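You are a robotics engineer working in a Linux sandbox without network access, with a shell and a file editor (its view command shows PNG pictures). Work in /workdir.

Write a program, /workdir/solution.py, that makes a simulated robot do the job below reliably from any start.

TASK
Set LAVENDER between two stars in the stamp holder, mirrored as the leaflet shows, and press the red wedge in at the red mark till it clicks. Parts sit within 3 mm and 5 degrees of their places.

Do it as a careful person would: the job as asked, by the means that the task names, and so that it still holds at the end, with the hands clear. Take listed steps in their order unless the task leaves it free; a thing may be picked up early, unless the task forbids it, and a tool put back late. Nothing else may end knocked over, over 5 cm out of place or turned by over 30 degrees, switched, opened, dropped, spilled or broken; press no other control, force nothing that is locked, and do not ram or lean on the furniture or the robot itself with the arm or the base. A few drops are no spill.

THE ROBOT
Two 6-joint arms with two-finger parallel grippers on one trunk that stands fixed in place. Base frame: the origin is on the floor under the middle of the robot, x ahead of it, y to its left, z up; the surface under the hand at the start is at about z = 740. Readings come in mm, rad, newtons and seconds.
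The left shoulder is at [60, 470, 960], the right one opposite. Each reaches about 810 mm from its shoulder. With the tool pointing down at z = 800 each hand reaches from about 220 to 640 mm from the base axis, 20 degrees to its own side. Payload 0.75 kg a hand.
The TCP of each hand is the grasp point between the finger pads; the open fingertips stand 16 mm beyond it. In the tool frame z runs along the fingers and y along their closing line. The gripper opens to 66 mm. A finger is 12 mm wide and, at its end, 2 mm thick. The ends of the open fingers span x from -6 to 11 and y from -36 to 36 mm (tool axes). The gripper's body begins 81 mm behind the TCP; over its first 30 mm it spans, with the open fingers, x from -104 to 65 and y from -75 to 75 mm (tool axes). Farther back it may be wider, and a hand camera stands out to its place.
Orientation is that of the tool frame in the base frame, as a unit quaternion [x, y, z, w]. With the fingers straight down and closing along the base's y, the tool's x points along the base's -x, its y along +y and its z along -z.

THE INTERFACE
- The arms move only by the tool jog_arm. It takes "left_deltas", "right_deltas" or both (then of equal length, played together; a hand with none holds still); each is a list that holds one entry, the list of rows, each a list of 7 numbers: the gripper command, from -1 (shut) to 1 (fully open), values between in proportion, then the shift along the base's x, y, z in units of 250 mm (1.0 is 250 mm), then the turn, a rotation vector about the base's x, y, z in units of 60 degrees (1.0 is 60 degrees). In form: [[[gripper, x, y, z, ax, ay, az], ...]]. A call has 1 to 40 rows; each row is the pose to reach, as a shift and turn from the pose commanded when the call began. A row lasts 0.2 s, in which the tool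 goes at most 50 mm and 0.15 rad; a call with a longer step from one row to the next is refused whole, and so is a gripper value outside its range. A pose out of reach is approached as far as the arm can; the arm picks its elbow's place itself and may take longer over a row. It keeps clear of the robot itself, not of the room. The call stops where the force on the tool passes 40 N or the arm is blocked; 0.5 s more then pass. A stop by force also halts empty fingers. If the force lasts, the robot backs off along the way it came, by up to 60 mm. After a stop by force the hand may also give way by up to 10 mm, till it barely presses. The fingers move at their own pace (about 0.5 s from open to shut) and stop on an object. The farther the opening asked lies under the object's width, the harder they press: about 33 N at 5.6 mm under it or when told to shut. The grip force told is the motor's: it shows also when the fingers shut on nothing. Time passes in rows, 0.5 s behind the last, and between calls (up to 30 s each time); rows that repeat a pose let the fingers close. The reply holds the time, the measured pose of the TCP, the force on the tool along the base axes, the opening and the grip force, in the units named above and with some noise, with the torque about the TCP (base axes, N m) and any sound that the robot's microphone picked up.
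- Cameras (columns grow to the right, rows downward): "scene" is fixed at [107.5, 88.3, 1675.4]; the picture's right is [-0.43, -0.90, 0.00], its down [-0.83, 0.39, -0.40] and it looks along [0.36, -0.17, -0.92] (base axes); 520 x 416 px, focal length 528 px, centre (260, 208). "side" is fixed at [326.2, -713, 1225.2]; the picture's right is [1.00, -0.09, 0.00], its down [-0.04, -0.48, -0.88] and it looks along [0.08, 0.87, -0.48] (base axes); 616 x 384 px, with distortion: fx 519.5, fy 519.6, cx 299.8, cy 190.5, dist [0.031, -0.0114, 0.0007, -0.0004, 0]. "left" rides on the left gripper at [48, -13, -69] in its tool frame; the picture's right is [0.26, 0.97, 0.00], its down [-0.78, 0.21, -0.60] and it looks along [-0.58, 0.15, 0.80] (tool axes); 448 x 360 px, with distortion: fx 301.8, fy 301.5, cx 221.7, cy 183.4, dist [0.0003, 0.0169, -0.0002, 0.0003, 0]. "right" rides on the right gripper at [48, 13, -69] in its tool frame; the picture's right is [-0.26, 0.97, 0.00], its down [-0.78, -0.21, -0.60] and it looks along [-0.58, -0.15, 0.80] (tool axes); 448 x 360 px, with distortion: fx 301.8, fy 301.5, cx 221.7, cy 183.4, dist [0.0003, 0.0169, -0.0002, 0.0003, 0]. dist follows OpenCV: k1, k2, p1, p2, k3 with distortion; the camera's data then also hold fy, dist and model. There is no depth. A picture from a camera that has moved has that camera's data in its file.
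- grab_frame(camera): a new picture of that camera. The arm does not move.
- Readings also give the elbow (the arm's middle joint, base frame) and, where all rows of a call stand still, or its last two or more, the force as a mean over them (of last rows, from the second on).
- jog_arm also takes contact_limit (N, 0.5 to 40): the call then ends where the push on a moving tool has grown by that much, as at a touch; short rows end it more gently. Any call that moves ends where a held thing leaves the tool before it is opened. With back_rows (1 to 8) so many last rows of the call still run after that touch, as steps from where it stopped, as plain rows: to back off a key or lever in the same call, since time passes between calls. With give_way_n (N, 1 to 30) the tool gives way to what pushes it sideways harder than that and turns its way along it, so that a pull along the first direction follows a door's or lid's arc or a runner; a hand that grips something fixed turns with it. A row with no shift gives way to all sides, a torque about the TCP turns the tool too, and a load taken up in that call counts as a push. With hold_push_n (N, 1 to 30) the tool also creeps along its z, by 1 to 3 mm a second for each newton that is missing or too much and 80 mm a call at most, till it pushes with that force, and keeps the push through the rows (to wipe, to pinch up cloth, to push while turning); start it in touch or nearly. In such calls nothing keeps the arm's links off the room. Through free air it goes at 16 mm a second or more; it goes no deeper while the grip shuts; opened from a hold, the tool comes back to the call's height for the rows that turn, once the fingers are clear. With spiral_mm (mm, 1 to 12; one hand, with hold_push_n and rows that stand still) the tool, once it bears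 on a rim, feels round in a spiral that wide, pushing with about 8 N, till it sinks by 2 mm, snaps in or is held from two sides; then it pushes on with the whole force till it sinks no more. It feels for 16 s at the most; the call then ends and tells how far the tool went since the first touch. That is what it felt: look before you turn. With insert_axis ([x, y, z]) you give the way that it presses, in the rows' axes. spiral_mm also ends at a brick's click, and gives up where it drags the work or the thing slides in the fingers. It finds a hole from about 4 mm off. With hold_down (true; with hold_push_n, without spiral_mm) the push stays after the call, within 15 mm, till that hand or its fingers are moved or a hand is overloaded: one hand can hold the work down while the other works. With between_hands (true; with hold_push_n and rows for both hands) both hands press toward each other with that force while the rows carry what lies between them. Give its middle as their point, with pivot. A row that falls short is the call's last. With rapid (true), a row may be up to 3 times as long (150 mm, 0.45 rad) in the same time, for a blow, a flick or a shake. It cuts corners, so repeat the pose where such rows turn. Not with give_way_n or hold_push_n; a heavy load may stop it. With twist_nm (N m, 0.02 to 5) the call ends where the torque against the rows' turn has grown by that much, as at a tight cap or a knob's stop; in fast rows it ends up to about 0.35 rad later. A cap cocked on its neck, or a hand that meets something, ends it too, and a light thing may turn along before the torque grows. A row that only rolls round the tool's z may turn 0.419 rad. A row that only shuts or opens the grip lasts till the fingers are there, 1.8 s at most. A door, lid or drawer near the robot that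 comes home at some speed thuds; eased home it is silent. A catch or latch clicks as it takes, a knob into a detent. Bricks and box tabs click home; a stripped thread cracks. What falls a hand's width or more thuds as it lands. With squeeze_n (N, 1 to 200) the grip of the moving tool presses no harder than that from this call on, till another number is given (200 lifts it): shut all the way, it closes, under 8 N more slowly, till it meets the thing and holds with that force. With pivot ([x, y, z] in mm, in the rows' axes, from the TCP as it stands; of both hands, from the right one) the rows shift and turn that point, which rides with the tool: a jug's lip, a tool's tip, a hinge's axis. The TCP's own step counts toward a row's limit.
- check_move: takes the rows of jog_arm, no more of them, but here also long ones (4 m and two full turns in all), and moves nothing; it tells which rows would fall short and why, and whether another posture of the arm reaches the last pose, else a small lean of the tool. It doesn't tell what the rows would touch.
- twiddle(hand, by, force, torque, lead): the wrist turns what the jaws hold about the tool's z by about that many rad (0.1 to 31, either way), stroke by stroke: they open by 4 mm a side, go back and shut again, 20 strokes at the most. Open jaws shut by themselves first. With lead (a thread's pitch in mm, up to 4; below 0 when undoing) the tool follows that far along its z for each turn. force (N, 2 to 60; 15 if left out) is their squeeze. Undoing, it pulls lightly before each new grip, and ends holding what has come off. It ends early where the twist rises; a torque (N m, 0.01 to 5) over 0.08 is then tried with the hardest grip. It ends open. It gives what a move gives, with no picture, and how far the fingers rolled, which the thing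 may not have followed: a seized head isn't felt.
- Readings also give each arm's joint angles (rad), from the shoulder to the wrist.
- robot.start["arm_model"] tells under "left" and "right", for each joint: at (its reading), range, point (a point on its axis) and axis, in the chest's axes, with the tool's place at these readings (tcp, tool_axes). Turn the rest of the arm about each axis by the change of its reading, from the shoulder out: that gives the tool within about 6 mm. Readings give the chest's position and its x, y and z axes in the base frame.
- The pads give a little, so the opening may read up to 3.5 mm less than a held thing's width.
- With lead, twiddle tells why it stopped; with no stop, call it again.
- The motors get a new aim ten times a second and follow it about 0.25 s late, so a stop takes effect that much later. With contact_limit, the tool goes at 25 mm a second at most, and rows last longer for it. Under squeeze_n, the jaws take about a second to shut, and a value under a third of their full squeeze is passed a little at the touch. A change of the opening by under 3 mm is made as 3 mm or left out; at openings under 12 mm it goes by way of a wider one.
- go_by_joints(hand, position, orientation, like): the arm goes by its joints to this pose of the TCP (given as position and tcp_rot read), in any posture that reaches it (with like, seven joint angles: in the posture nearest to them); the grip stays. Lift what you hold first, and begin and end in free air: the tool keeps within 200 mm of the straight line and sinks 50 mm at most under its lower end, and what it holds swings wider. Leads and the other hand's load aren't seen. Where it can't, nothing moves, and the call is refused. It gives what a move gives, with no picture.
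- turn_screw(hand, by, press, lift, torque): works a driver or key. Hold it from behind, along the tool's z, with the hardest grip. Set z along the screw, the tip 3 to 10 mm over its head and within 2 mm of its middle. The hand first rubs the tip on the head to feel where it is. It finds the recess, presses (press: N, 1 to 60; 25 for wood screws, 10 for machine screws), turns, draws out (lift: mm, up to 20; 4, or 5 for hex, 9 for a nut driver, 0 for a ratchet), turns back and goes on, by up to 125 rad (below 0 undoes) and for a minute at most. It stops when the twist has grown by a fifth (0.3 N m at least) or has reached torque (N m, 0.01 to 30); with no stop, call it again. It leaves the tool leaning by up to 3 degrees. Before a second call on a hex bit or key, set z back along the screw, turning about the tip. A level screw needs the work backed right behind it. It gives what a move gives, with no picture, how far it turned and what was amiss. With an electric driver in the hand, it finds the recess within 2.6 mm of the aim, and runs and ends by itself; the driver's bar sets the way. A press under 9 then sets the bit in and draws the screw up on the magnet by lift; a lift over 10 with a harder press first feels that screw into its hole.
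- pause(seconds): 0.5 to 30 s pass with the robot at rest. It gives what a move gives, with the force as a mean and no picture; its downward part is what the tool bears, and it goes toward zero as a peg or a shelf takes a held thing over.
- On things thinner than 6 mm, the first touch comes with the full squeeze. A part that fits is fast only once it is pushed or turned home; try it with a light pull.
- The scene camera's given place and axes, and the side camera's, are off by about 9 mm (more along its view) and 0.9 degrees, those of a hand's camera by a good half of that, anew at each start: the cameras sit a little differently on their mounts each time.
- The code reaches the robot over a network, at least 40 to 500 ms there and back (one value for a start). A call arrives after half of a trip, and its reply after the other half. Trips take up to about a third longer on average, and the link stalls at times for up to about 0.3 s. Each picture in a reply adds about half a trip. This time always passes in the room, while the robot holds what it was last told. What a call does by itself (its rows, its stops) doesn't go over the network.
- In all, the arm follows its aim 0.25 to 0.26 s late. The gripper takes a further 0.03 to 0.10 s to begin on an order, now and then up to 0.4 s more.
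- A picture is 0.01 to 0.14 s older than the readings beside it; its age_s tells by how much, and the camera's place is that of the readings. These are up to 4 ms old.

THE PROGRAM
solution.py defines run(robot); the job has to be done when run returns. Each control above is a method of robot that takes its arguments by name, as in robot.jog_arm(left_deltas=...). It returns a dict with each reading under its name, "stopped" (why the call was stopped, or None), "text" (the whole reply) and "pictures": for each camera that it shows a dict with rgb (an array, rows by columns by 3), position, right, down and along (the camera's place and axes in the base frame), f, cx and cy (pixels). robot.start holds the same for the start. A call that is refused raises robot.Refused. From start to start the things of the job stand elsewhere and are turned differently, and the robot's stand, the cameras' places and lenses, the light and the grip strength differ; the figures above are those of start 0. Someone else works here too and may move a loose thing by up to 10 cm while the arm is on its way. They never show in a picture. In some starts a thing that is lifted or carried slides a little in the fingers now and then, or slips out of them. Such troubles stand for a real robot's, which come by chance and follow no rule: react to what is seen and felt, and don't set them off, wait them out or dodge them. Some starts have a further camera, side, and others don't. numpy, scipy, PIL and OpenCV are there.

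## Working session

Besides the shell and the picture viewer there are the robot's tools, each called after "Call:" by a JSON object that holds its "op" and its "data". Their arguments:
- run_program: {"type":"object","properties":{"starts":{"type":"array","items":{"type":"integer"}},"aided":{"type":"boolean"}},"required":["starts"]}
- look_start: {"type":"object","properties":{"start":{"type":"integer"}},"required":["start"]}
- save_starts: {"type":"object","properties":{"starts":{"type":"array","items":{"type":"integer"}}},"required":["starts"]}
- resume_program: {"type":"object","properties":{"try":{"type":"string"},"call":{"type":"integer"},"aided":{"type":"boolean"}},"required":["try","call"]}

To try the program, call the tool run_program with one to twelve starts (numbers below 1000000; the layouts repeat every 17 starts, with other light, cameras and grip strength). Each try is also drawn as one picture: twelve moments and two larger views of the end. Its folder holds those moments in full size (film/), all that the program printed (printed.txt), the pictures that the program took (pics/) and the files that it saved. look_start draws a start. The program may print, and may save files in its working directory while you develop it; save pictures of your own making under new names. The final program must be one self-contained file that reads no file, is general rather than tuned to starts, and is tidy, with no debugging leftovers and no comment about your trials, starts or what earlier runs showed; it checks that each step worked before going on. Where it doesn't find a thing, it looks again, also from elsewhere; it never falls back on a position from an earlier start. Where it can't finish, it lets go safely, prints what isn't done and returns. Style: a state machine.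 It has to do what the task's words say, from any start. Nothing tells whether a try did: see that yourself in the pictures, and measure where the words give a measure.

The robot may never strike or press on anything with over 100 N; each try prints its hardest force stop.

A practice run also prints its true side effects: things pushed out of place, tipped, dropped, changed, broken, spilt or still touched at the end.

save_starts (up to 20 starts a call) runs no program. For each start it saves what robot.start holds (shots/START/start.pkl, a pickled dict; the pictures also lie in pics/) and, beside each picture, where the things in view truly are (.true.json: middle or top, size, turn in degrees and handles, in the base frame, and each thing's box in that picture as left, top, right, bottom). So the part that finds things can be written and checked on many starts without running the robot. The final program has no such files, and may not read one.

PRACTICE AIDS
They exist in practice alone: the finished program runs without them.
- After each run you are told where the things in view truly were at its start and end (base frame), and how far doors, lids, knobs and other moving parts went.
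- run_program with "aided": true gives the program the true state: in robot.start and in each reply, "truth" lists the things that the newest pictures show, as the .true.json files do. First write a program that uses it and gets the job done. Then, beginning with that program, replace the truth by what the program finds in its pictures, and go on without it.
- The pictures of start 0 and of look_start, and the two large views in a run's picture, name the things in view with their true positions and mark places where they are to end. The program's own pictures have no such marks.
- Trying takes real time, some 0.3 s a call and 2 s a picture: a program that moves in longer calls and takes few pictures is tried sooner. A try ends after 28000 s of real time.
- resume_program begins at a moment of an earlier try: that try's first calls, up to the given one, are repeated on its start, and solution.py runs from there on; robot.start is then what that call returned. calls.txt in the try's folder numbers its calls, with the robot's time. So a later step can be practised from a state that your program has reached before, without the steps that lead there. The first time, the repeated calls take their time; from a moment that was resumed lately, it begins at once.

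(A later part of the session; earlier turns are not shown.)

```bash
cd /workdir; cat src/p6_job.py
```

```text
# ---------------------------------------------------------------- the job

State = enum.Enum("State", "PREPARE SURVEY CHOOSE SEARCH PULL PICK FISH CARRY SET_DOWN INSERT INSPECT PRESS "
                           "RECOVER FINISH DONE")

MOST_STEPS, MOST_SETBACKS, MOST_SEARCHES, MOST_PRESSES = 400, 15, 6, 6
EMPTY_WIDTH = 5.0
ENTRY_GAP = 8.0
# The way into the slot, for the lower edge of the tilted thing: across the slot, depth, tilt.
# That edge dips in well clear of its wall and slides up to it, which lines the other edge up.
OVER_SLOT = (7.6, -4.0, 12 * DEG)
TO_THE_WALL = [(7.6, 3.5, 12 * DEG), (14.0, 4.0, 12 * DEG)]
INTO_SLOT = [(14.0, 7.0, 8 * DEG), (12.5, 8.0, 4 * DEG)]
PRESS_FORCES = (8, 15, 21, 27, 33)


def depth_in_slot(body):
    """How deep the held thing goes before the fingers would meet the rim or the block before it."""
    x, _, z = (apply(inv(body.seat), finger_points(0.0)) + (0, 0, body.half[2])).T
    over_row = z[x < -body.half[0] - 1].min(initial=math.inf) - (2 * BLOCK_HALF[2] - SLOT_DEPTH)
    return float(np.clip(min(z.min() - 2, over_row), 8.0, 11.5))


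class Job:
    """The state machine: each state is a method that returns the next state or raises a Setback."""

    def __init__(self, robot):
        self.robot, self.world = robot, World(robot)
        self.arms = self.world.arms
        self.active = self.move = self.target = self.stray = self.first_seat = None
        self.setbacks = self.searches = self.pulls = self.regrasps = self.insertions = self.presses = 0
        self.holder_in_doubt = self.may_fish = False
        self.press_aim, self.trouble = np.zeros(3), ""

    def run(self):
        state = State.PREPARE
        for step in itertools.count():
            dbg('STATE', state.name, len(self.robot.log))
            try:
                state = getattr(self, state.name.lower())()
            except Exception as setback:
                dbg('SETBACK', setback if isinstance(setback, Setback) else traceback.format_exc())
                self.setbacks, self.trouble = self.setbacks + 1, str(setback)
                state = (State.DONE if state is State.FINISH else
                         State.FINISH if state is State.RECOVER and self.setbacks > MOST_SETBACKS else State.RECOVER)
            if state is State.DONE:
                return
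            if step > MOST_STEPS:
                state, self.trouble = State.FINISH, "it takes too many steps"

    # -- moves and looks that the states share

    def is_locked(self):
        return len(self.world.row) > len(ROW) and any(arm.clicked for arm in self.arms.values())

    def is_loaded(self, arm):
        return bool(self.world.held) and self.world.held.arm is arm

    def park(self, arm):
        arm.follow(plan_route(self.world, arm, parking(arm.hand, self.is_loaded(arm))))
        if not arm.command_known:
            arm.anchor_command()
        if self.active is arm and not self.is_loaded(arm):
            self.active = None

    def travel(self, arm, tool):
        if self.active not in (None, arm):
            self.park(self.active)
        self.active = arm
        arm.follow(plan_route(self.world, arm, arm.joints_for(tool)))

    def release(self, arm):
        if self.is_loaded(arm):
            self.world.held.arm = None
            self.world.held = None
        arm.set_opening(min(arm.width + SPARE_OPENING, FULL_OPENING))
        arm.move(raised(arm.tool(), 15), raised(arm.tool(), HOVER))

    def look(self, arm):
        world = self.world
        view = world.look(arm)
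        if self.is_loaded(arm) and arm.width < EMPTY_WIDTH:
            raise Setback("a thing slipped out of the fingers")
        if world.holder and world.holder_has_moved(view):
            raise Setback("the holder isn't where it was")
        return view

    def look_at_holder(self, arm):
        view = self.look(arm)
        if view.supports.get(self.world.holder, 0) < 0.5:
            raise Setback("the holder isn't seen clearly")
        return view

    def view_from(self, arm, point, distance, seen_from, axis=None):
        tool = plan_view(self.world, arm, point, distance, seen_from, axis)
        if tool is None:
            return None
        calibrate = not arm.mount_known and not self.is_loaded(arm)
        if not self.is_loaded(arm):
            arm.opening = 40.0 if calibrate else FULL_OPENING
        self.travel(arm, tool)
        if calibrate:
            mount = fit_mount(arm.picture(), arm.hand, arm.width)
            if mount is not None:
                arm.mount, arm.mount_known = mount, True
            arm.set_opening(FULL_OPENING)
        return self.look(arm)

    def nearer_arms(self, point):
        return sorted(self.arms.values(), key=lambda arm: norm(point - SHOULDER[arm.hand]) - 60 * (arm is self.active))

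    def view_of(self, point, distance, seen_from, axis=None):
        """A picture of a point, each time from another side and by whichever hand can take it; or None."""
        views = (self.view_from(arm, point, distance + more, seen_from, axis)
                 for more in (0, 75) for arm in self.nearer_arms(point))
        return next(filter(None, views), None)

    def visit_unknown(self, visits):
        """Looks closely, up to so many times in all, at every thing whose pose or letter is in doubt."""
        for _ in range(40):
            unknown = [body for body in self.world.loose() if not body.understood and len(body.seen_from) < visits]
            if not unknown:
                return
            hand = (self.active or self.arms["left"]).tool()[:3, 3]
            body = min(unknown, key=lambda body: norm(body.position - hand)
                       + 1000 * (self.nearer_arms(body.position)[0] is not self.active))
            lying = body.posed and abs(body.pose[2, 2]) < 0.5
            axis = body.pose[:3, 2 if body.material == WOOD else 1] if lying else None
            if not self.view_of(body.position, 175, body.seen_from, axis):
                body.seen_from.append(np.zeros(3))

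    def is_wanted(self, body):
        index = len(self.world.row)
        return body.material == RED if index == len(ROW) else body.letter == ROW[index]

    def slot_goals(self, body):
        return slot_goals(self.world.holder.pose, body, len(self.world.row))

    def lift(self, arm, body, seat):
        body.arm, body.seat = arm, seat
        self.world.held, self.first_seat, self.insertions = body, seat, 0
        arm.move(raised(arm.tool(), 14), hover_over(arm.tool()))
        self.look(arm)

    def needs_regrasp(self):
        return self.regrasps < 3 and slide_between(self.first_seat, self.world.held.seat) > 1.15

    def cost_of_placing(self, pose):
        body = self.world.held
        return effort(self.world, body, body.arm, pose @ inv(body.seat), body.arm.width + SPARE_OPENING, 0)

    def place_on_table(self):
        """The best pose on the table for the held thing, upright if that can be."""
        poses = table_poses(self.world, self.world.held, RESTS if self.world.held.posed else RESTS[:1])
        costs = [self.cost_of_placing(pose) + 5 * (1 - pose[2, 2]) for pose in poses]
        if min(costs) == math.inf:
            raise Setback("there is no place for the thing in the hand")
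        return poses[np.argmin(costs)]

    # -- the states

    def prepare(self):
        for arm in self.arms.values():
            arm.opening = 40.0
            arm.follow([parking(arm.hand)])
            arm.anchor_command()
        self.world.scan()
        return State.SURVEY

    def survey(self):
        """Lets each hand that hasn't yet done so look over its side of the table, which also measures its errors."""
        world = self.world
        for arm in self.arms.values():
            near = sorted(world.loose(), key=lambda body: norm(body.position - SHOULDER[arm.hand]))[:7]
            middle = np.mean([body.position for body in near] or [(450, 0, TABLE_Z)], 0)
            seen_from = []
            for distance in (300, 220) if not arm.surveyed else ():
                self.view_from(arm, middle, distance, seen_from)
            if world.holder and not arm.surveyed:
                self.view_from(arm, world.holder.position, 230, seen_from)
            arm.surveyed = True
        return State.CHOOSE

    def choose(self):
        """Plans the next move: the row's next thing if it can be had, else whatever may bring it to light."""
        world = self.world
        if self.is_locked():
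            return State.FINISH
        if world.holder is None:
            return State.SEARCH
        if self.holder_in_doubt:
            return State.INSPECT
        if len(world.row) > len(ROW):
            return State.PRESS
        self.visit_unknown(2)
        show(world)
        if self.pulls < 3 and not slot_in_reach(world, world.holder.pose, 5):
            self.move = plan_pull(world)
            if self.move:
                return State.PULL
        wanted = [body for body in world.loose() if body.posed and self.is_wanted(body)]
        fallen = [body for body in world.loose() if body.material == WOOD and body.understood and not body.upright]
        for bodies, spare in itertools.product((wanted, fallen), (5, 1.5)):
            moves = [plan_move(world, body, self.slot_goals(body) if bodies is wanted else None, spare)
                     for body in bodies]
            if any(moves):
                self.move = min(filter(None, moves), key=lambda move: move.cost)
                dbg('MOVE', self.move.body.letter, self.move.body.position.round(), self.move.grasp.arm.hand, self.move.grasp.pitch, 'cost', round(self.move.cost, 1), 'spare', spare, 'to', self.move.target[:3, 3].round())
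                return State.PICK
        awkward = wanted + fallen + [body for body in world.loose() if not body.posed]
        if awkward and self.may_fish:
            self.stray, self.may_fish = awkward[self.searches % len(awkward) * (not wanted)].position, False
            return State.FISH
        return State.SEARCH

    def search(self):
        """Looks for what is missing, each time more thoroughly."""
        world = self.world
        self.searches += 1
        if self.searches > MOST_SEARCHES:
            self.trouble = "the holder or the next part can't be found or reached"
            return State.FINISH
        if self.active:
            self.park(self.active)
        world.scan()
        if self.searches > 1:
            for arm in self.arms.values():
                arm.shunned.clear()
            for body in world.loose():
                if body.letter not in tuple(ROW):
                    body.certainty = 0.0
                    body.seen_from.clear()
        for y, x in grid(range(-400, 501, 180), (360, 590)) if self.searches in (3, 5) else ():
            view = self.view_of(np.array([x, y, TABLE_Z]), 280, [])
            if view and not world.holder:
                world.track_holder(view)
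            if view:
                world.discover_touching(view)
        self.visit_unknown(4)
        self.may_fish, self.holder_in_doubt = self.searches > 1, True
        return State.CHOOSE

    def pull(self):
        """Slides the holder over the table to where the arms reach all of its slot."""
        world, holder = self.world, self.world.holder
        arm, grip, shift = self.move
        self.pulls += 1
        dbg('   pull', arm.hand, grip[:3, 3].round(), grip[:3, 2].round(2), shift)
        arm.opening = FULL_OPENING
        self.travel(arm, hover_over(holder.pose @ grip))
        self.look_at_holder(arm)
        arm.approach(raised(holder.pose @ grip, 24), 3)
        arm.approach(holder.pose @ grip)
        arm.set_opening(0.0)
        if abs(arm.width - 2 * HOLDER_HALF[1]) > 4:
            raise Setback("the fingers didn't get hold of the holder")
        start = arm.tool()
        arm.move(shifted(start, shift), pace=0.1)
        holder.pose = shifted(holder.pose, step_between(start, arm.tool())[:3] * (1, 1, 0))
        world.doubt(holder, 3.0, 2 * DEG)
        self.release(arm)
        return State.INSPECT

    def pick(self):
        world, body, grasp = self.world, self.move.body, self.move.grasp
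        arm, planned, letter = grasp.arm, body.pose, body.letter

        def tool():
            return body.pose @ self.move.taken_at

        def is_as_planned():
            self.look(arm)
            step = step_between(planned, body.pose)
            return (body in world.bodies and body.posed and body.letter == letter
                    and norm(step[:3]) < 12 and norm(step[3:]) < 12 * DEG)

        arm.opening = grasp.width + SPARE_OPENING
        self.travel(arm, hover_over(tool()))
        if not is_as_planned() or effort(world, body, arm, tool(), arm.opening, 0) == math.inf:
            return State.CHOOSE
        arm.approach(raised(tool(), 12), 4)
        if not is_as_planned():
            arm.move(raised(arm.tool(), HOVER - 12))
            return State.CHOOSE
        arm.approach(tool(), 2.5)
        dbg('   pick miss', step_between(arm.tool(), tool())[:3])
        arm.set_opening(0.0)
        if not grasp.width - 4 < arm.width < grasp.width + 1.5:
            dbg('   width', arm.width, grasp.width)
            arm.shunned.append(arm.joints)
            world.doubt(body, 5, 0.3)
            body.forget()
            raise Setback("the fingers didn't get hold")
        world.remove(body)
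        self.target = self.move.target
        self.lift(arm, body, frame(grasp.tool[:3, :3].T, (inv(arm.tool()) @ body.pose)[:3, 3] * (1, 0, 1)))
        return State.CARRY

    def fish(self):
        """Grabs a thing that lies anyhow on the holder or against another, to put it on a free part of the table."""
        world = self.world
        view = self.view_of(self.stray, 160, [])
        for body in world.loose():
            if math.dist(body.position[:2], self.stray[:2]) < (12 if body.posed else 40):
                world.remove(body)
        blobs = [(norm(view.project(self.stray) - blob.middle) / view.scale(self.stray), blob)
                 for blob in (world.leftovers(view) if view else ())]
        distance, blob = min(blobs, key=lambda entry: entry[0], default=(math.inf, None))
        if distance > 45:
            return State.CHOOSE
        self.holder_in_doubt = True
        middle, yaws = plan_hold(world, blob)
        body = Body(blob.material, middle)
        grab = plan_grab(world, body, yaws)
        if grab is None:
            raise Setback("a stray part can't be reached")
        arm, tool = grab
        dbg('   grab', arm.hand, apply(inv(world.holder.pose), apply(tool, PAD_MIDDLE)), tool[:3, 2], tool[:3, 1])
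        arm.opening = GRAB_OPENING
        self.travel(arm, hover_over(raised(tool, 10)))
        self.look(arm)
        arm.approach(raised(tool, 12), 3)
        arm.approach(raised(tool, -1))
        arm.set_opening(0.0)
        if world.holder:
            world.doubt(world.holder, 2.0, DEG)
        if not EMPTY_WIDTH < arm.width < 40:
            arm.shunned.append(arm.joints)
            raise Setback("the fingers didn't get hold of a stray part")
        upright = rot_z(math.atan2(tool[1, 1], tool[0, 1]) - math.pi / 2)
        self.target = None
        self.lift(arm, body, inv(tool) @ frame(upright, apply(tool, PAD_MIDDLE) + (0, 0, body.half[2] - 11)))
        return State.CARRY

    def carry(self):
        """Decides where the held thing goes, from how it really sits in the fingers."""
        world, body = self.world, self.world.held
        if self.target is not None and self.target[2, 3] > RIM_Z:
            if (world.holder and self.insertions < 2 and self.is_wanted(body) and not self.needs_regrasp()
                    and any(self.cost_of_placing(goal) < math.inf for goal, _ in self.slot_goals(body))):
                return State.INSERT
            self.regrasps, self.target = self.regrasps + 1, None
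        if self.target is None or self.cost_of_placing(self.target) == math.inf:
            self.target = self.place_on_table()
        return State.SET_DOWN

    def set_down(self):
        world, body, target = self.world, self.world.held, self.target
        arm = body.arm
        self.travel(arm, hover_over(target @ inv(body.seat)))
        self.look(arm)
        if (self.cost_of_placing(target) == math.inf
                or any(other.distances(target[None, :3, 3])[0] < 22 for other in world.bodies)):
            self.target = None
            return State.CARRY
        arm.approach(raised(target, 10) @ inv(body.seat))
        arm.move(raised(target, -1.5) @ inv(body.seat), pace=0.1)
        body.pose = nudged(target, step_between(target, arm.tool() @ body.seat) * (1, 1, 0, 0, 0, 1))
        dbg('   set down miss', step_between(target, arm.tool() @ body.seat) * [1, 1, 1, 57, 57, 57])
        world.add(body, *((2.5, 3 * DEG) if body.posed else (10.0, 0.3)))
        body.seen_from.clear()
        self.release(arm)
        self.look(arm)
        return State.CHOOSE

    def insert(self):
        world, body = self.world, self.world.held
        arm, place = body.arm, place_along_slot(len(world.row))
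        side = np.sign(apply(inv(world.holder.pose), SHOULDER[arm.hand])[1])

        def tool(x, across, depth, tilt=0.0):
            edge = frame(rot_x(-side * tilt), (x, side * across, HOLDER_HALF[2] - depth))
            return world.holder.pose @ edge @ frame(position=(0, -side, 1) * body.half) @ inv(body.seat)

        def within_reach(x, leeway=0):
            """The first place from x on, or else just before x, where the arm can hold the thing in the slot."""
            onward = np.arange(x, max(x, SLOT_HALF_LENGTH - 3 * BLOCK_HALF[0]) + 1, 2)
            for there in (*onward, *(x - np.arange(leeway + 1))):
                if arm.reaches(tool(there, body.half[1], 9)) is not None:
                    return there
            raise Setback("the slot is out of reach")

        def entrance():
            """Where along the slot the thing waits above it and where it goes in."""
            snug = max(place, world.row[-1].seat[0, 3] + BLOCK_HALF[0] + body.half[0]) if world.row else place
            gap = min(ENTRY_GAP, (SLOT_HALF_LENGTH - body.half[0] - snug) / 2)
            x = within_reach(snug + gap, gap - 4) if body.material == WOOD else within_reach(min(snug, place + 1))
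            return max(x, snug + ENTRY_GAP - 1), x

        self.insertions += 1
        for each in self.arms.values():
            each.clicked = False
        self.travel(arm, raised(tool(entrance()[0], *OVER_SLOT), 24))
        self.look_at_holder(arm)
        dbg('   ', rel(world, body))
        if self.needs_regrasp():
            return State.CARRY
        over, entry = entrance()
        arm.approach(tool(over, *OVER_SLOT))
        self.look_at_holder(arm)
        dbg('   ', rel(world, body))
        if self.needs_regrasp():
            return State.CARRY
        if norm(step_between(arm.tool(), tool(entry, *OVER_SLOT))[:2]) > 1.5:
            arm.approach(tool(entry, *OVER_SLOT))
            dbg('   again', rel(world, body))
        depth = depth_in_slot(body)
        arm.move(*(tool(entry, *stage) for stage in TO_THE_WALL), pace=0.08)
        dbg('   wall', rel(world, body))
        arm.move(*(tool(entry, *stage) for stage in INTO_SLOT), tool(entry, body.half[1], depth), pace=0.08)
        dbg('   in', round(depth, 1), rel(world, body))
        h0 = world.holder.pose  # dbg
        world.doubt(world.holder, 2.0, DEG)
        if arm.tool()[2, 3] > tool(entry, body.half[1], 3.5)[2, 3]:
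            dbg('SETBACK (local) not in')
            if self.insertions == 1:
                arm.move(raised(arm.tool(), 20))
                return State.CARRY
            arm.shunned.append(arm.joints)
            raise Setback("a thing didn't go into the slot")
        if body.material == WOOD:
            place = within_reach(place - 2) + 2
            arm.move(tool(place - 2, body.half[1], depth), pace=0.08)
            dbg('   slid', rel(world, body))
            # A block that is let go while it presses on its neighbour may spring over.
            eased = (inv(world.holder.pose) @ arm.tool() @ body.seat)[0, 3] + 1
            arm.move(tool(eased, body.half[1], depth), pace=0.08)
            dbg('   eased', rel(world, body))
        world.add_to_row(body, seat_in_slot(body, place))
        self.release(arm)
        view = self.look(arm)
        dbg('   holder moved', step_between(h0, world.holder.pose) * [1, 1, 1, 57, 57, 57])
        self.searches, self.regrasps, self.may_fish = 0, 0, False
        seated = [world.is_seated(view, thing) for thing in world.row[-2:]]
        self.holder_in_doubt = not all(seated) or len(world.row) == len(ROW)
        return State.CHOOSE

    def inspect(self):
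        """Looks the holder over: the row ends at the first thing that is seen amiss, and all else is stray."""
        world, views, seen_from = self.world, [], []
        spots = grid(range(-90, 91, 30), (0,), (HOLDER_HALF[2] + 10,))
        unconfirmed, amiss, unseen = list(world.row), [], np.ones(len(spots), bool)
        while (unconfirmed or unseen.any()) and len(views) < 5:
            x = 0.65 * [*spots[unseen, 0], *(body.seat[0, 3] for body in unconfirmed)][0] if views else 0.0
            view = self.view_of(apply(world.holder.pose, (x, 0, HOLDER_HALF[2])), 200, seen_from)
            if view is None:
                break
            views.append(view)
            verdicts = {body: world.is_seated(view, body) for body in unconfirmed}
            unconfirmed = [body for body in unconfirmed if not verdicts[body]]
            amiss = [body for body in unconfirmed if body in amiss or verdicts[body] is not None]
            unseen &= ~view.shows(apply(world.holder.pose, spots), 25)
        if amiss:
            del world.row[world.row.index(amiss[0]):]
        strays = [view.on_plane(blob.middle, RIM_Z + 10)[0]
                  for view in views for blob in world.leftovers(view) if world.on_holder(blob)]
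        self.stray = max(strays, key=lambda point: point @ world.holder.pose[:3, 0], default=None)
        dbg('   inspected', len(world.row), 'views', len(views), 'strays', [apply(inv(world.holder.pose), p).round() for p in strays])
        if not all(arm.surveyed for arm in self.arms.values()):
            return State.SURVEY
        self.holder_in_doubt = False
        return State.FISH if strays else State.CHOOSE

    def press(self):
        """Presses on the middle of the wedge with the shut fingertips, harder step by step, till it clicks."""
        world, wedge = self.world, self.world.row[-1]

        def top():
            return apply(world.holder.pose @ wedge.seat, (0, 0, wedge.half[2]))

        def tool(height=0.0):
            return shifted(from_top, top() + self.press_aim + (0, 0, height))

        def miss():
            return step_between(tool(), arm.tool())[:3]

        self.presses += 1
        plan = plan_press(world, wedge, top())
        if plan is None or self.presses > MOST_PRESSES:
            self.trouble = "the wedge can't be pressed home"
            return State.FINISH
        arm, from_top = plan
        arm.opening = FULL_OPENING
        self.travel(arm, tool(45))
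        if not world.measure_wedge(self.look_at_holder(arm)) and self.presses % 2:
            raise Setback("the wedge isn't seen in its place")
        arm.opening = 0.0
        arm.approach(tool(18), 1.5)
        self.look(arm)
        arm.approach(tool(12), 1.5)
        arm.move(tool(-2), pace=0.08)
        dbg('   touch', arm.hand, len(self.robot.log), miss() @ world.holder.pose[:3, :3], arm.reply[arm.hand + '_wrist_force'])
        for force in PRESS_FORCES:
            if not arm.clicked and -4 < miss()[2] < 9.5 and norm(miss()[:2]) < 4:
                arm.push_down(force, -0.7 * miss() * (1, 1, 0))
                dbg('   press', force, miss() @ world.holder.pose[:3, :3], arm.reply[arm.hand + '_wrist_force'], arm.clicked)
        drift = miss()
        arm.push_down(0)
        arm.move(raised(arm.tool(), HOVER))
        if self.is_locked():
            return State.FINISH
        # A wedge that is pressed off its middle leans over and takes the fingertips along.
        self.press_aim = np.clip(self.press_aim - 0.3 * drift * (1, 1, 0), -2.5, 2.5)
        if drift[2] > 4:
            world.row.pop()
        raise Setback("the wedge didn't click")

    def recover(self):
        """Takes the arms out of the way and looks at everything anew."""
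        world = self.world
        if world.held and world.held.arm.width < EMPTY_WIDTH:
            world.held = None
        for arm in self.arms.values():
            if arm is self.active or not arm.command_known:
                if not self.is_loaded(arm):
                    arm.set_opening(min(arm.width + SPARE_OPENING, FULL_OPENING))
                arm.move(raised(arm.tool(), 25))
                self.park(arm)
        world.scan()
        self.target, self.holder_in_doubt = None, True
        return State.FINISH if self.setbacks > MOST_SETBACKS else State.CARRY if world.held else State.CHOOSE

    def finish(self):
        """Says what isn't done, puts down what is still held and takes the hands away."""
        world = self.world
        if not self.is_locked():
            print(f"Not done: {min(len(world.row), len(ROW))} of {len(ROW)} blocks are set and the wedge "
                  f"hasn't clicked; {self.trouble}.")
        with contextlib.suppress(Setback):
            if world.held:
                self.target = self.place_on_table()
                self.set_down()
        if world.held:
            arm = world.held.arm
            self.park(arm)
            world.everything()
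            arm.move(raised(arm.tool(), TABLE_Z - world.held.corners()[:, 2].min()), pace=0.1)
            self.release(arm)
        if self.active:
            self.park(self.active)
        world.scan()  # dbg
        return State.DONE


def run(robot):
    Job(robot).run()
```

```bash
cd /workdir; cat src/p4_world.py
```

```text
# ---------------------------------------------------------------- the map

ARM_STATES = len(ERROR_SPREAD)
PIXEL_AXES = np.eye(2)
# Where to look for a held thing: shifted along the tool's x and z and turned between the pads.
SLIDES = [frame(rot_y(turn), PAD_MIDDLE + (x, 0, z)) @ frame(position=-PAD_MIDDLE)
          for x, z, turn in grid((-6, 0, 6), (-5, 0, 5), (-14 * DEG, 0, 14 * DEG))]
LEAFLET_CORNERS = np.vstack([grid((-8, 200), (-LEAFLET_HALF_WIDTH - 15, LEAFLET_HALF_WIDTH + 15), (0,)),
                             grid((100,), (-LEAFLET_HALF_WIDTH - 15, LEAFLET_HALF_WIDTH + 15), (LEAFLET_HEIGHT,))])


def middle_equations(view, body, blob):
    """Like Edges.equations, for the middle of a blob."""
    point = np.tile(body.position, (2, 1))
    gradients = view.gradients(point, PIXEL_AXES)
    weights = np.full(2, (1 + 1.5 * view.scale(body.position)) ** -2)
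    return (view.project(body.position) - blob.middle, weights, np.c_[gradients, np.zeros((2, 3))],
            -np.c_[gradients, np.cross(point - view.eye, gradients)])


def overlap(view, body, blob):
    """Intersection over union of a body's outline and a blob."""
    hull = cv2.convexHull(view.project(body.corners()).astype(np.float32))
    seen = blob.hull.astype(np.float32)
    common = cv2.intersectConvexConvex(hull, seen)[0]
    return common / (cv2.contourArea(hull) + cv2.contourArea(seen) - common)


def find_pose(view, body, blob, others):
    """Finds on which side a small thing rests and how it is turned."""
    trials = []
    for favour, rest in ((0.04, RESTS[0]), (0, RESTS[1]), (0, RESTS[3])):
        place = view.on_plane(blob.middle, body.resting(rest, (0, 0))[2, 3])[0]
        guesses = []
        for yaw in range(0, 180, 10):
            body.pose = body.resting(rot_z(yaw * DEG) @ rest, place)
            guesses.append((overlap(view, body, blob), body.pose))
        body.pose = max(guesses, key=lambda guess: guess[0])[1]
        support = fit_body(view, body, others, (3, 3, 0.5, 0.01, 0.01, 0.2), 2.5 * view.scale(place) + 1)
        trials.append((0.5 * support + overlap(view, body, blob) + favour, support, body.pose, rest))
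    _, support, pose, rest = max(trials, key=lambda trial: trial[0])
    turn = pose[:3, :3] @ rest.T
    body.pose = body.resting(rot_z(math.atan2(turn[1, 0], turn[0, 0])) @ rest, pose[:3, 3])
    body.posed = support > 0.5


def read_block(view, body, others):
    """Finds out on which end of a block its letter is and, if that is the top, reads it."""
    towards = apply(inv(body.pose), view.eye)
    end = math.copysign(1, towards[2])
    facing = (abs(towards[2]) - BLOCK_HALF[2]) / norm(towards)
    face = apply(body.pose, grid(np.linspace(-6, 6, 13), np.linspace(-9, 9, 19), (end * BLOCK_HALF[2],)))
    sharpness = min(view.scale(body.position) * facing, 2.0)
    if (facing < 0.3 or sharpness < 0.55 or not view.shows(face).all()
            or any(other.hides(view.eye, face).any() for other in others if other is not body)):
        return
    dark, bright = np.percentile(sample(view.rgb[..., 0], view.project(face)[None]), (8, 85))
    if sharpness > body.letter_end_seen:
        body.letter_end_seen = sharpness
        if (dark < 0.68 * bright) != (end > 0):
            body.pose = body.resting(body.pose[:3, :3] @ RESTS[5], body.position)
    if not body.upright or sharpness < 0.75:
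        return
    (best, (letter, turned)), (second, _) = sorted((score, key) for key, (score, _)
                                                   in match_letters(view, body.pose).items())[:-3:-1]
    certainty = (best - second) * sharpness * (best > 0.68)
    if certainty > max(0.04, 0.6 * body.certainty):
        body.letter, body.certainty = letter, certainty
        body.pose = body.pose @ frame(rot_z(math.pi * turned))


def letter_fit(view, body, slack):
    """How well a block's own letter matches its top, and how far it lies off the middle."""
    return match_letters(view, body.pose, slack, [(body.letter, False)])[body.letter, False]


def slide_between(seat, other):
    """How far a thing has slid in the fingers; 1 is the least that is surely not an error of measurement."""
    step = step_between(seat, other)
    return math.hypot(norm(step[:3]) / 3.5, norm(step[3:]) / (7 * DEG))


def read_wedge(view, body, others):
    """Gathers evidence for which end of the wedge is the thin one."""
    if body.certainty > 0.8 or view.scale(body.position) < 1.0 or view.shows(body.corners()).sum() < 7:
        return
    poses, fits = (body.pose, body.pose @ frame(rot_x(math.pi))), []
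    for body.pose in poses:
        fit_body(view, body, others, (1.5, 1.5, 1.0, 0.02, 0.02, 0.06), 5)
        fits.append(Edges(view, body, others, 4).agreement())
    evidence = body.certainty + (fits[0] - fits[1]) * (max(fits) > 0.6)
    body.pose, body.certainty = poses[int(evidence < 0)], abs(evidence)


def find_leaflet(view):
    """The leaflet's foot as a frame, x into the leaflet: the nearest long edge between table and white paper."""
    paper = cv2.morphologyEx((view.labels == WHITE).astype(np.uint8), cv2.MORPH_OPEN, square(3))
    table = cv2.morphologyEx((view.labels == TABLE).astype(np.uint8), cv2.MORPH_OPEN, square(5))
    rim = cv2.dilate(paper, square(3)) & cv2.dilate(table, square(5)) & (1 - paper)
    points = view.on_plane(np.argwhere(rim)[:, ::-1], TABLE_Z)[:, :2]
    points = points[(points[:, 0] > WORK_AREA[0][0]) & (norm(points, axis=1) < 1300)]
    lines = []
    for yaw in np.arange(-45, 45.1, 1) * DEG:
        depth, side = (points @ rot_z(yaw)[:2, :2]).T
        for foot in np.arange(350, 900, 3):
            bins = np.unique(np.round(side[abs(depth - foot) < 3] / 10)) * 10
            if len(bins) > 25:
                within = abs(bins - bins[:, None] - LEAFLET_HALF_WIDTH) <= LEAFLET_HALF_WIDTH
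                lines.append((within.sum(1).max(), foot, yaw, bins[within[within.sum(1).argmax()]]))
    lines = [line for line in lines if line[0] > 25]
    if not lines:
        return None
    poses = [(count, frame(rot_z(yaw), rot_z(yaw) @ (foot, (bins[0] + bins[-1]) / 2, TABLE_Z)))
             for count, foot, yaw, bins in lines]
    return max(poses, key=lambda entry: entry[0] - entry[1][0, 3] / 8)[1]


def find_holder(view):
    """The holder's pose from a picture that shows all of it, x towards the red mark."""
    for blob in sorted(view.patches(view.labels == BROWN), key=lambda blob: -blob.count):
        outline = view.on_plane(blob.hull, TABLE_Z + 1.4 * HOLDER_HALF[2])[:, :2]
        middle, sides, angle = cv2.minAreaRect(outline.astype(np.float32))
        if not (175 < max(sides) < 250 and 30 < min(sides) < 85 and blob.on_table() > 0.35):
            continue
        poses = [frame(rot_z((angle + 90 * (sides[1] > sides[0]) + turn) * DEG), (*middle, TABLE_Z + HOLDER_HALF[2]))
                 for turn in (0, 180)]
        mark = grid((MARK_X - 14, MARK_X + 14), (-14, 14), (HOLDER_HALF[2],))
        reds = [view.share(view.silhouette(apply(pose, mark)) > 0, RED) for pose in poses]
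        if max(reds) > 2 * min(reds) + 0.03:
            return poses[np.argmax(reds)]
    return None


class World:
    """The things and the arms' errors, with their joint covariance."""

    def __init__(self, robot):
        self.robot = robot
        self.errors = np.zeros((len(HANDS), ARM_STATES))
        self.arms = {hand: Arm(robot, hand, errors) for hand, errors in zip(HANDS, self.errors)}
        self.last_posture = {hand: np.zeros(6) for hand in HANDS}
        self.covariance = np.diag(np.tile(ERROR_SPREAD, len(HANDS)) ** 2)
        self.bodies = []
        self.holder = self.leaflet = None
        self.row = []
        self.held = None

    # -- bookkeeping

    def states(self, thing):
        if isinstance(thing, Arm):
            return HANDS.index(thing.hand) * ARM_STATES + np.arange(ARM_STATES)
        return self.errors.size + 3 * self.bodies.index(thing) + np.arange(3)

    def add(self, body, doubt, turn_doubt=0.3):
        self.bodies.append(body)
        self.covariance = np.pad(self.covariance, (0, 3))
        self.doubt(body, doubt, turn_doubt)

    def doubt(self, body, doubt, turn_doubt):
        self.covariance[self.states(body), self.states(body)] += np.square([doubt, doubt, turn_doubt])

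    def remove(self, body):
        states = self.states(body)
        self.covariance = np.delete(np.delete(self.covariance, states, 0), states, 1)
        self.bodies.remove(body)
        if body is self.holder:
            self.holder = None

    def add_to_row(self, body, seat):
        """A thing that is slid to its seat pushes those before it along."""
        body.seat = seat
        self.row.append(body)
        for before, after in zip(self.row[-2::-1], self.row[::-1]):
            before.seat[0, 3] = min(before.seat[0, 3], after.seat[0, 3] - after.half[0] - before.half[0])

    def loose(self):
        return [body for body in self.bodies if body is not self.holder]

    def everything(self):
        """All bodies, with those in the holder and in a hand brought up to date."""
        carried = [(body, self.holder.pose) for body in self.row if self.holder]
        if self.held:
            carried.append((self.held, self.held.arm.tool()))
        for body, carrier in carried:
            body.pose = carrier @ body.seat
        return self.bodies + [body for body, _ in carried]

    def shift(self, step):
        self.errors += step[:self.errors.size].reshape(self.errors.shape)
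        for body, (x, y, yaw) in zip(self.bodies, step[self.errors.size:].reshape(-1, 3)):
            body.pose = nudged(body.pose, (x, y, 0, 0, 0, yaw))

    # -- the scene camera

    def scan(self):
        """Compares the map with a picture of the scene camera, and adds and drops things to suit it."""
        view = View(self.robot.grab_frame(camera="scene")["pictures"]["scene"])
        leaflet = find_leaflet(view)
        if leaflet is not None:
            self.leaflet = leaflet
        blobs = view.islands()
        self.align_scene(view, blobs)
        self.track_holder(view)
        for body in self.loose():
            if view.shows(body.corners()).all() and view.share(view.silhouette(body.corners()) > 0, TABLE) > 0.65:
                self.remove(body)
        self.discover(view, blobs, 4)
        self.discover_touching(view)
        return view

    def align_scene(self, view, blobs):
        """Corrects the scene camera's pose by the things that the hand cameras have placed."""
        start, x, spread = view.pose, np.zeros(6), np.r_[[9.0] * 3, [DEG] * 3]
        for limit in (20, 12, 8):
            rows = [middle_equations(view, body, blob) for body in self.loose() for blob in blobs
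                    if body.posed and blob.material == body.material and norm(blob.place() - body.position) < limit]
            if rows:
                misses, weights, _, by_camera = map(np.concatenate, zip(*rows))
                by_x = by_camera * spread
                x -= np.linalg.solve(by_x.T * weights @ by_x + np.eye(6), by_x.T * weights @ misses + x)
                view.pose = nudged(start, spread * x)

    # -- what the map doesn't explain

    def outlines(self, view, bodies, margin=0.0):
        """The part of a picture that these bodies take up."""
        mask = np.zeros_like(view.labels)
        for body in bodies:
            mask |= view.silhouette(apply(body.pose, CORNERS * (body.extent() + margin)))
        return mask

    def red_mark(self, view):
        return view.silhouette(apply(self.holder.pose, grid((MARK_X - 9, MARK_X + 9), (-15, 15), HOLDER_HALF[2:])))

    def explained(self, view):
        """The part of a picture that the fingers, the leaflet and the small things take up."""
        mask = view.covered | self.outlines(view, [body for body in self.everything() if body is not self.holder], 3)
        return mask if self.leaflet is None else mask | view.silhouette(apply(self.leaflet, LEAFLET_CORNERS))

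    def holder_has_moved(self, view):
        """Whether a picture shows the table in the holder's place, or the holder elsewhere."""
        free = self.explained(view) == 0
        bare = free & (view.labels == TABLE) & (self.outlines(view, [self.holder], -3) > 0)
        brown = free & (view.labels == BROWN) & (self.outlines(view, [self.holder], 6) == 0)
        return (bare.sum() > 500 * view.scale(self.holder.position) ** 2
                or any(blob.area() * blob.fill > 1000 and blob.on_table() > 0.25 for blob in view.patches(brown)))

    def track_holder(self, view):
        """Places the holder anew if it has moved; it drops off the map until a picture shows all of it."""
        pose = find_holder(view)
        if self.holder:
            step = np.zeros(6) if pose is None else step_between(self.holder.pose, pose)
            if norm(step[:3]) > 9 or abs(step[5]) > 5 * DEG or (pose is None and self.holder_has_moved(view)):
                self.remove(self.holder)
        if not self.holder and pose is not None:
            self.holder = Body(BROWN, pose[:3, 3])
            self.holder.pose, self.holder.posed = pose, True
            self.add(self.holder, 5, 2.5 * DEG)

    def leftovers(self, view):
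        """The wooden and red patches of a picture that nothing on the map explains."""
        free = self.explained(view) == 0
        letter_stroke = square(int(4 * view.focal[0] / (view.eye[2] - TABLE_Z)) | 1)
        wood = cv2.morphologyEx(np.uint8((view.labels == WOOD) & (view.light > 0.85)), cv2.MORPH_CLOSE, letter_stroke)
        red = view.labels == RED
        if self.holder:
            free &= self.red_mark(view) == 0
            red &= (view.light > 0.75) | (self.outlines(view, [self.holder], 2) == 0)
        return [blob for mask in (wood > 0, red) for blob in view.patches(mask & free)
                if blob.material and blob.area() < 5000]

    def on_holder(self, blob):
        point = blob.view.on_plane(blob.middle, RIM_Z + 10)[0]
        return bool(self.holder) and (abs(apply(inv(self.holder.pose), point)) < self.holder.half + 3)[:2].all()

    def discover_touching(self, view):
        """Adds the things on the table that don't stand free in this picture."""
        self.discover(view, [blob for blob in self.leftovers(view)
                             if blob.on_table() > 0.3 and not self.on_holder(blob)], 6)

    def discover(self, view, blobs, doubt):
        """Adds a thing for each blob that no known thing explains. Tells whether there was one."""
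        known = self.outlines(view, self.everything())
        fresh = [blob for blob in blobs if (blob.mask & known).sum() < 0.3 * blob.count
                 and (self.leaflet is None or self.leaflet_distances(blob.place()[None])[0] > 5)]
        for blob in fresh:
            self.add(Body(blob.material, blob.place()), doubt)
        return bool(fresh)

    # -- the hand cameras

    def look(self, arm):
        """Takes a picture with a hand's camera and brings the map up to date with it."""
        view = arm.picture()
        self.loosen(arm)
        if self.held and self.held.arm is arm:
            self.measure_held(view)
        blobs = view.islands()
        for last in (False, False, True):
            total, covariance, edges = self.adjust(arm, view, blobs)
            upset = self.drop_doubtful(view, edges)
            if last or not upset:
                self.apply_doubts(upset, covariance)
                break
            self.shift(-total)
            self.apply_doubts(upset, self.covariance)
            view.pose = arm.tool() @ arm.mount
        if self.discover(view, blobs, 4):
            _, self.covariance, edges = self.adjust(arm, view, blobs)
        view.supports = {found.body: found.support() for found in edges if found.expected >= 8}
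        for body in self.loose():
            if body.posed:
                (read_block if body.material == WOOD else read_wedge)(view, body, self.everything())
        return view

    def loosen(self, arm):
        """The local part of an arm's errors fades as the arm leaves the posture of its last picture."""
        kept = 0.97 * math.exp(-norm((arm.joints - self.last_posture[arm.hand]) / 0.6) ** 2)
        self.last_posture[arm.hand] = arm.joints
        states = self.states(arm)[LOCAL_ERRORS]
        arm.errors[LOCAL_ERRORS] *= kept
        self.covariance[states] *= kept
        self.covariance[:, states] *= kept
        self.covariance[states, states] += (1 - kept ** 2) * ERROR_SPREAD[LOCAL_ERRORS] ** 2

    def place_camera(self, arm, view):
        """Sets the view's pose from the arm's errors; returns how it moves with them."""
        def camera(errors):
            return true_tool(arm.hand, arm.joints, errors) @ arm.mount
        view.pose = camera(arm.errors)
        return slopes(camera, arm.errors)

    def by_state(self, arm, by_errors, body, equations):
        _, _, by_body, by_camera = equations
        slope = np.zeros((len(by_body), len(self.covariance)))
        slope[:, self.states(arm)] = by_camera @ by_errors
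        slope[:, self.states(body)] = by_body[:, [0, 1, 5]]
        return slope

    def pair_up(self, arm, view, blobs):
        """The set of pairs of thing and blob that agrees best with the map, grown from every likely first pair."""
        by_errors = self.place_camera(arm, view)
        bodies = [body for body in self.loose() if view.local(body.position)[2] > 40
                  and (abs(view.project(body.position) - view.centre) < view.size).all()]
        if not bodies or not blobs:
            return []
        rows = [middle_equations(view, body, blobs[0]) for body in bodies]
        slope = np.vstack([self.by_state(arm, by_errors, body, row) for body, row in zip(bodies, rows)])
        prior = slope @ self.covariance @ slope.T + np.diag(1 / np.concatenate([row[1] for row in rows]))
        middles = np.array([blob.middle for blob in blobs])
        alike = np.array([[body.material == blob.material for blob in blobs] for body in bodies])
        index = np.arange(2 * len(bodies)).reshape(-1, 2)

        def distances(expected, spread):
            misses = middles - expected[index][:, None]
            return np.einsum("ija,iab,ijb->ij", misses, inv(spread[index[:, :, None], index[:, None]]), misses)

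        start = view.project(np.array([body.position for body in bodies])).ravel()
        best = (0, [])
        for seed in np.argwhere(alike & (distances(start, prior) < 12)):
            expected, spread, free, pairs, score = start, prior, alike.copy(), [], 0
            i, j = seed
            while True:
                costs = np.where(free, distances(expected, spread), np.inf)
                if pairs:
                    i, j = np.unravel_index(costs.argmin(), costs.shape)
                if costs[i, j] > 12:
                    break
                gain = spread[:, index[i]] @ inv(spread[np.ix_(index[i], index[i])])
                expected = expected + gain @ (middles[j] - expected[index[i]])
                spread = spread - gain @ spread[index[i]] + 1e-6 * np.eye(len(spread))
                free[i], free[:, j] = False, False
                pairs.append((bodies[i], blobs[j]))
                score += 14 - costs[i, j]
            best = max(best, (score, pairs), key=lambda entry: entry[0])
        return best[1]

    def adjust(self, arm, view, blobs):
        """Fits the state to a picture: first to the blobs' middles, then to ever closer edges."""
        pairs = self.pair_up(arm, view, blobs)
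        prior, total = inv(self.covariance), np.zeros(len(self.covariance))

        def improve(edges):
            by_errors = self.place_camera(arm, view)
            information, pull = prior.copy(), prior @ total
            for body, rows in ([(body, middle_equations(view, body, blob)) for body, blob in pairs]
                               + [(found.body, found.equations()) for found in edges]):
                slope = self.by_state(arm, by_errors, body, rows)
                information += slope.T * rows[1] @ slope
                pull += slope.T * rows[1] @ rows[0]
            step = -np.linalg.solve(information, pull)
            self.shift(step)
            total[:] += step
            return inv(information), self.place_camera(arm, view)

        improve([])
        covariance, by_errors = improve([])
        for body, blob in pairs:
            if not body.posed and view.scale(body.position) > 0.95:
                before = body.position.copy()
                find_pose(view, body, blob, [other for other in self.everything() if other.posed])
                total[self.states(body)[:2]] += (body.position - before)[:2]
        reaches = {}
        for body in self.bodies:
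            near = view.local(body.corners())[:, 2]
            if body.posed and 50 < near.max() and near.min() < 420:
                edges = Edges(view, body, self.everything(), 2)
                if len(edges.points) > 5:
                    slope = self.by_state(arm, by_errors, body, edges.equations())
                    doubt = np.sqrt(np.percentile((slope @ covariance * slope).sum(1), 80))
                    reaches[body] = min(2 + 3 * doubt, 22 if body is self.holder else 6 * view.scale(body.position))
        edges = []
        for turn in range(len(narrowing(max([2, *reaches.values()])))):
            others = self.everything()
            edges = [Edges(view, body, others, max(2.0, reach * 0.6 ** turn)) for body, reach in reaches.items()]
            improve(edges)
            covariance, _ = improve(edges)
        return total, (covariance + covariance.T) / 2, edges

    def drop_doubtful(self, view, edges):
        """The things that the picture doesn't show where the map has them, each with whether it is gone outright."""
        upset = {found.body: False for found in edges if found.expected >= 14 and found.support() < 0.4}
        for body in self.loose():
            if view.shows(body.corners(), 8).sum() >= 6 and view.scale(body.position) > 0.7:
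                inner = apply(body.pose, CORNERS * (body.half * 0.7 if body.posed else 12))
                if view.share(view.silhouette(inner) > view.covered, TABLE) > (0.6 if body.posed else 0.9):
                    upset[body] = True
        return upset

    def apply_doubts(self, upset, covariance):
        self.covariance = covariance
        for body, gone in upset.items():
            if gone:
                self.remove(body)
            elif body is self.holder:
                self.doubt(body, 5, 3 * DEG)
            else:
                self.doubt(body, 5, 0.3)
                body.forget()

    def measure_held(self, view):
        """Finds how the held thing sits between the fingers."""
        body, tool = self.held, self.held.arm.tool()
        others = self.everything()
        if not body.posed:
            view.covered |= self.outlines(view, [body], 3)
            return
        fingers = view.covered
        if body.material == RED and self.holder:
            view.covered = fingers | self.red_mark(view)

        def trial(seat, spread, reach, toll):
            body.pose = tool @ seat
            support = fit_body(view, body, others, spread, reach, tool[:3, :3])
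            detail = letter_fit(view, body, 0.5)[0] if body.letter else Edges(view, body, others, 2).agreement()
            seat = inv(tool) @ body.pose
            return support + detail - toll * (3 + slide_between(body.seat, seat)), support, seat

        best = trial(body.seat, (1.5, 0.4, 1.5, 0.015, 0.04, 0.015), 7, 0.0)
        first = best  # dbg
        for _ in range(3):
            if best[0] > 1.6:
                break
            slid = max((trial(slide @ best[2], (3, 0.4, 3, 0.015, 0.1, 0.015), 12, 0.05) for slide in SLIDES),
                       key=lambda result: result[0])
            if slid[0] < best[0] + 0.02:
                break
            best = slid
        dbg('   held', 'first', np.round(first[:2], 2), 'best', np.round([*best[:2], slide_between(body.seat, best[2])], 2))
        view.covered = fingers
        if best[1] > 0.5:
            body.seat = best[2]

    def is_seated(self, view, body):
        """Whether a thing of the row is in its place; None if that is hidden. A letter tells just where it sits."""
        others = [other for other in self.everything() if other is not body]
        top = apply(body.pose, grid((-5, 0, 5), (-8, 0, 8), body.extent()[2:]))
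        if not view.shows(top).all() or any(other.hides(view.eye, top).any() for other in others):
            return None
        if body.material == RED:
            head = apply(body.pose, grid((-4.5, 4.5), (-9, 9), body.half[2] - np.array([0, 6])))
            dbg('   row wedge', round(view.share(view.silhouette(head) > 0, RED), 2))
            return view.share(view.silhouette(head) > 0, RED) > 0.75
        score, (x, y) = letter_fit(view, body, 7)
        dbg('   row', body.letter, round(score, 2), 'at', round(body.seat[0, 3] + x, 1), y)
        if score < 0.72 or abs(y) > 2.5:
            return False
        body.seat = shifted(body.seat, (x, 0, 0))
        return True

    def measure_wedge(self, view):
        """Finds how the wedge stands in the slot, where it has some play. Tells whether it is seen there."""
        wedge, axes = self.row[-1], self.holder.pose[:3, :3]
        view.covered |= self.red_mark(view)
        support = fit_body(view, wedge, self.everything(), (2, 0.3, 0.5, 0.01, 0.05, 0.01), 14, axes)
        dbg('   wedge', round(support, 2), apply(inv(self.holder.pose) @ wedge.pose, (0, 0, 17)), step_between(self.holder.pose, wedge.pose)[3:] @ axes / DEG)
        if support > 0.5:
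            wedge.seat = inv(self.holder.pose) @ wedge.pose
        return support > 0.5

    # -- room to move

    def leaflet_distances(self, points):
        depth, side, height = apply(inv(self.leaflet), points).T
        before = height * math.sin(LEAFLET_LEAN) - depth * math.cos(LEAFLET_LEAN)
        return np.max([before, abs(side) - LEAFLET_HALF_WIDTH, height - LEAFLET_HEIGHT], 0)

    def room(self, points, obstacles):
        """The least distance of these points from the furniture, the leaflet and these bodies."""
        least = min(points[:, 2].min() - TABLE_Z, WALL_X - points[:, 0].max(),
                    np.max([points[:, 0] - STAND_EDGE_X, points[:, 2] - STAND_Z], 0).min())
        if self.leaflet is not None:
            least = min(least, self.leaflet_distances(points).min() - 6)
        low = points[points[:, 2] < TABLE_Z + 100]
        for body in obstacles if len(low) else ():
            if norm(low[:, :2] - body.position[:2], axis=1).min() < norm(body.half) + 50:
                least = min(least, body.distances(low).min())
        return min(least, 45.0)

    def clearance(self, tool, opening, handled=None):
        """The room round the gripper; the fingers may touch the handled thing and pass along the row."""
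        others = [body for body in self.everything() if body is not self.held and body is not handled]
        beside = [body for body in others if handled is None or body not in self.row]
        return min(self.room(apply(tool, finger_points(opening)), beside),
                   self.room(apply(tool, GRIPPER_BODY), others) - 7)
```

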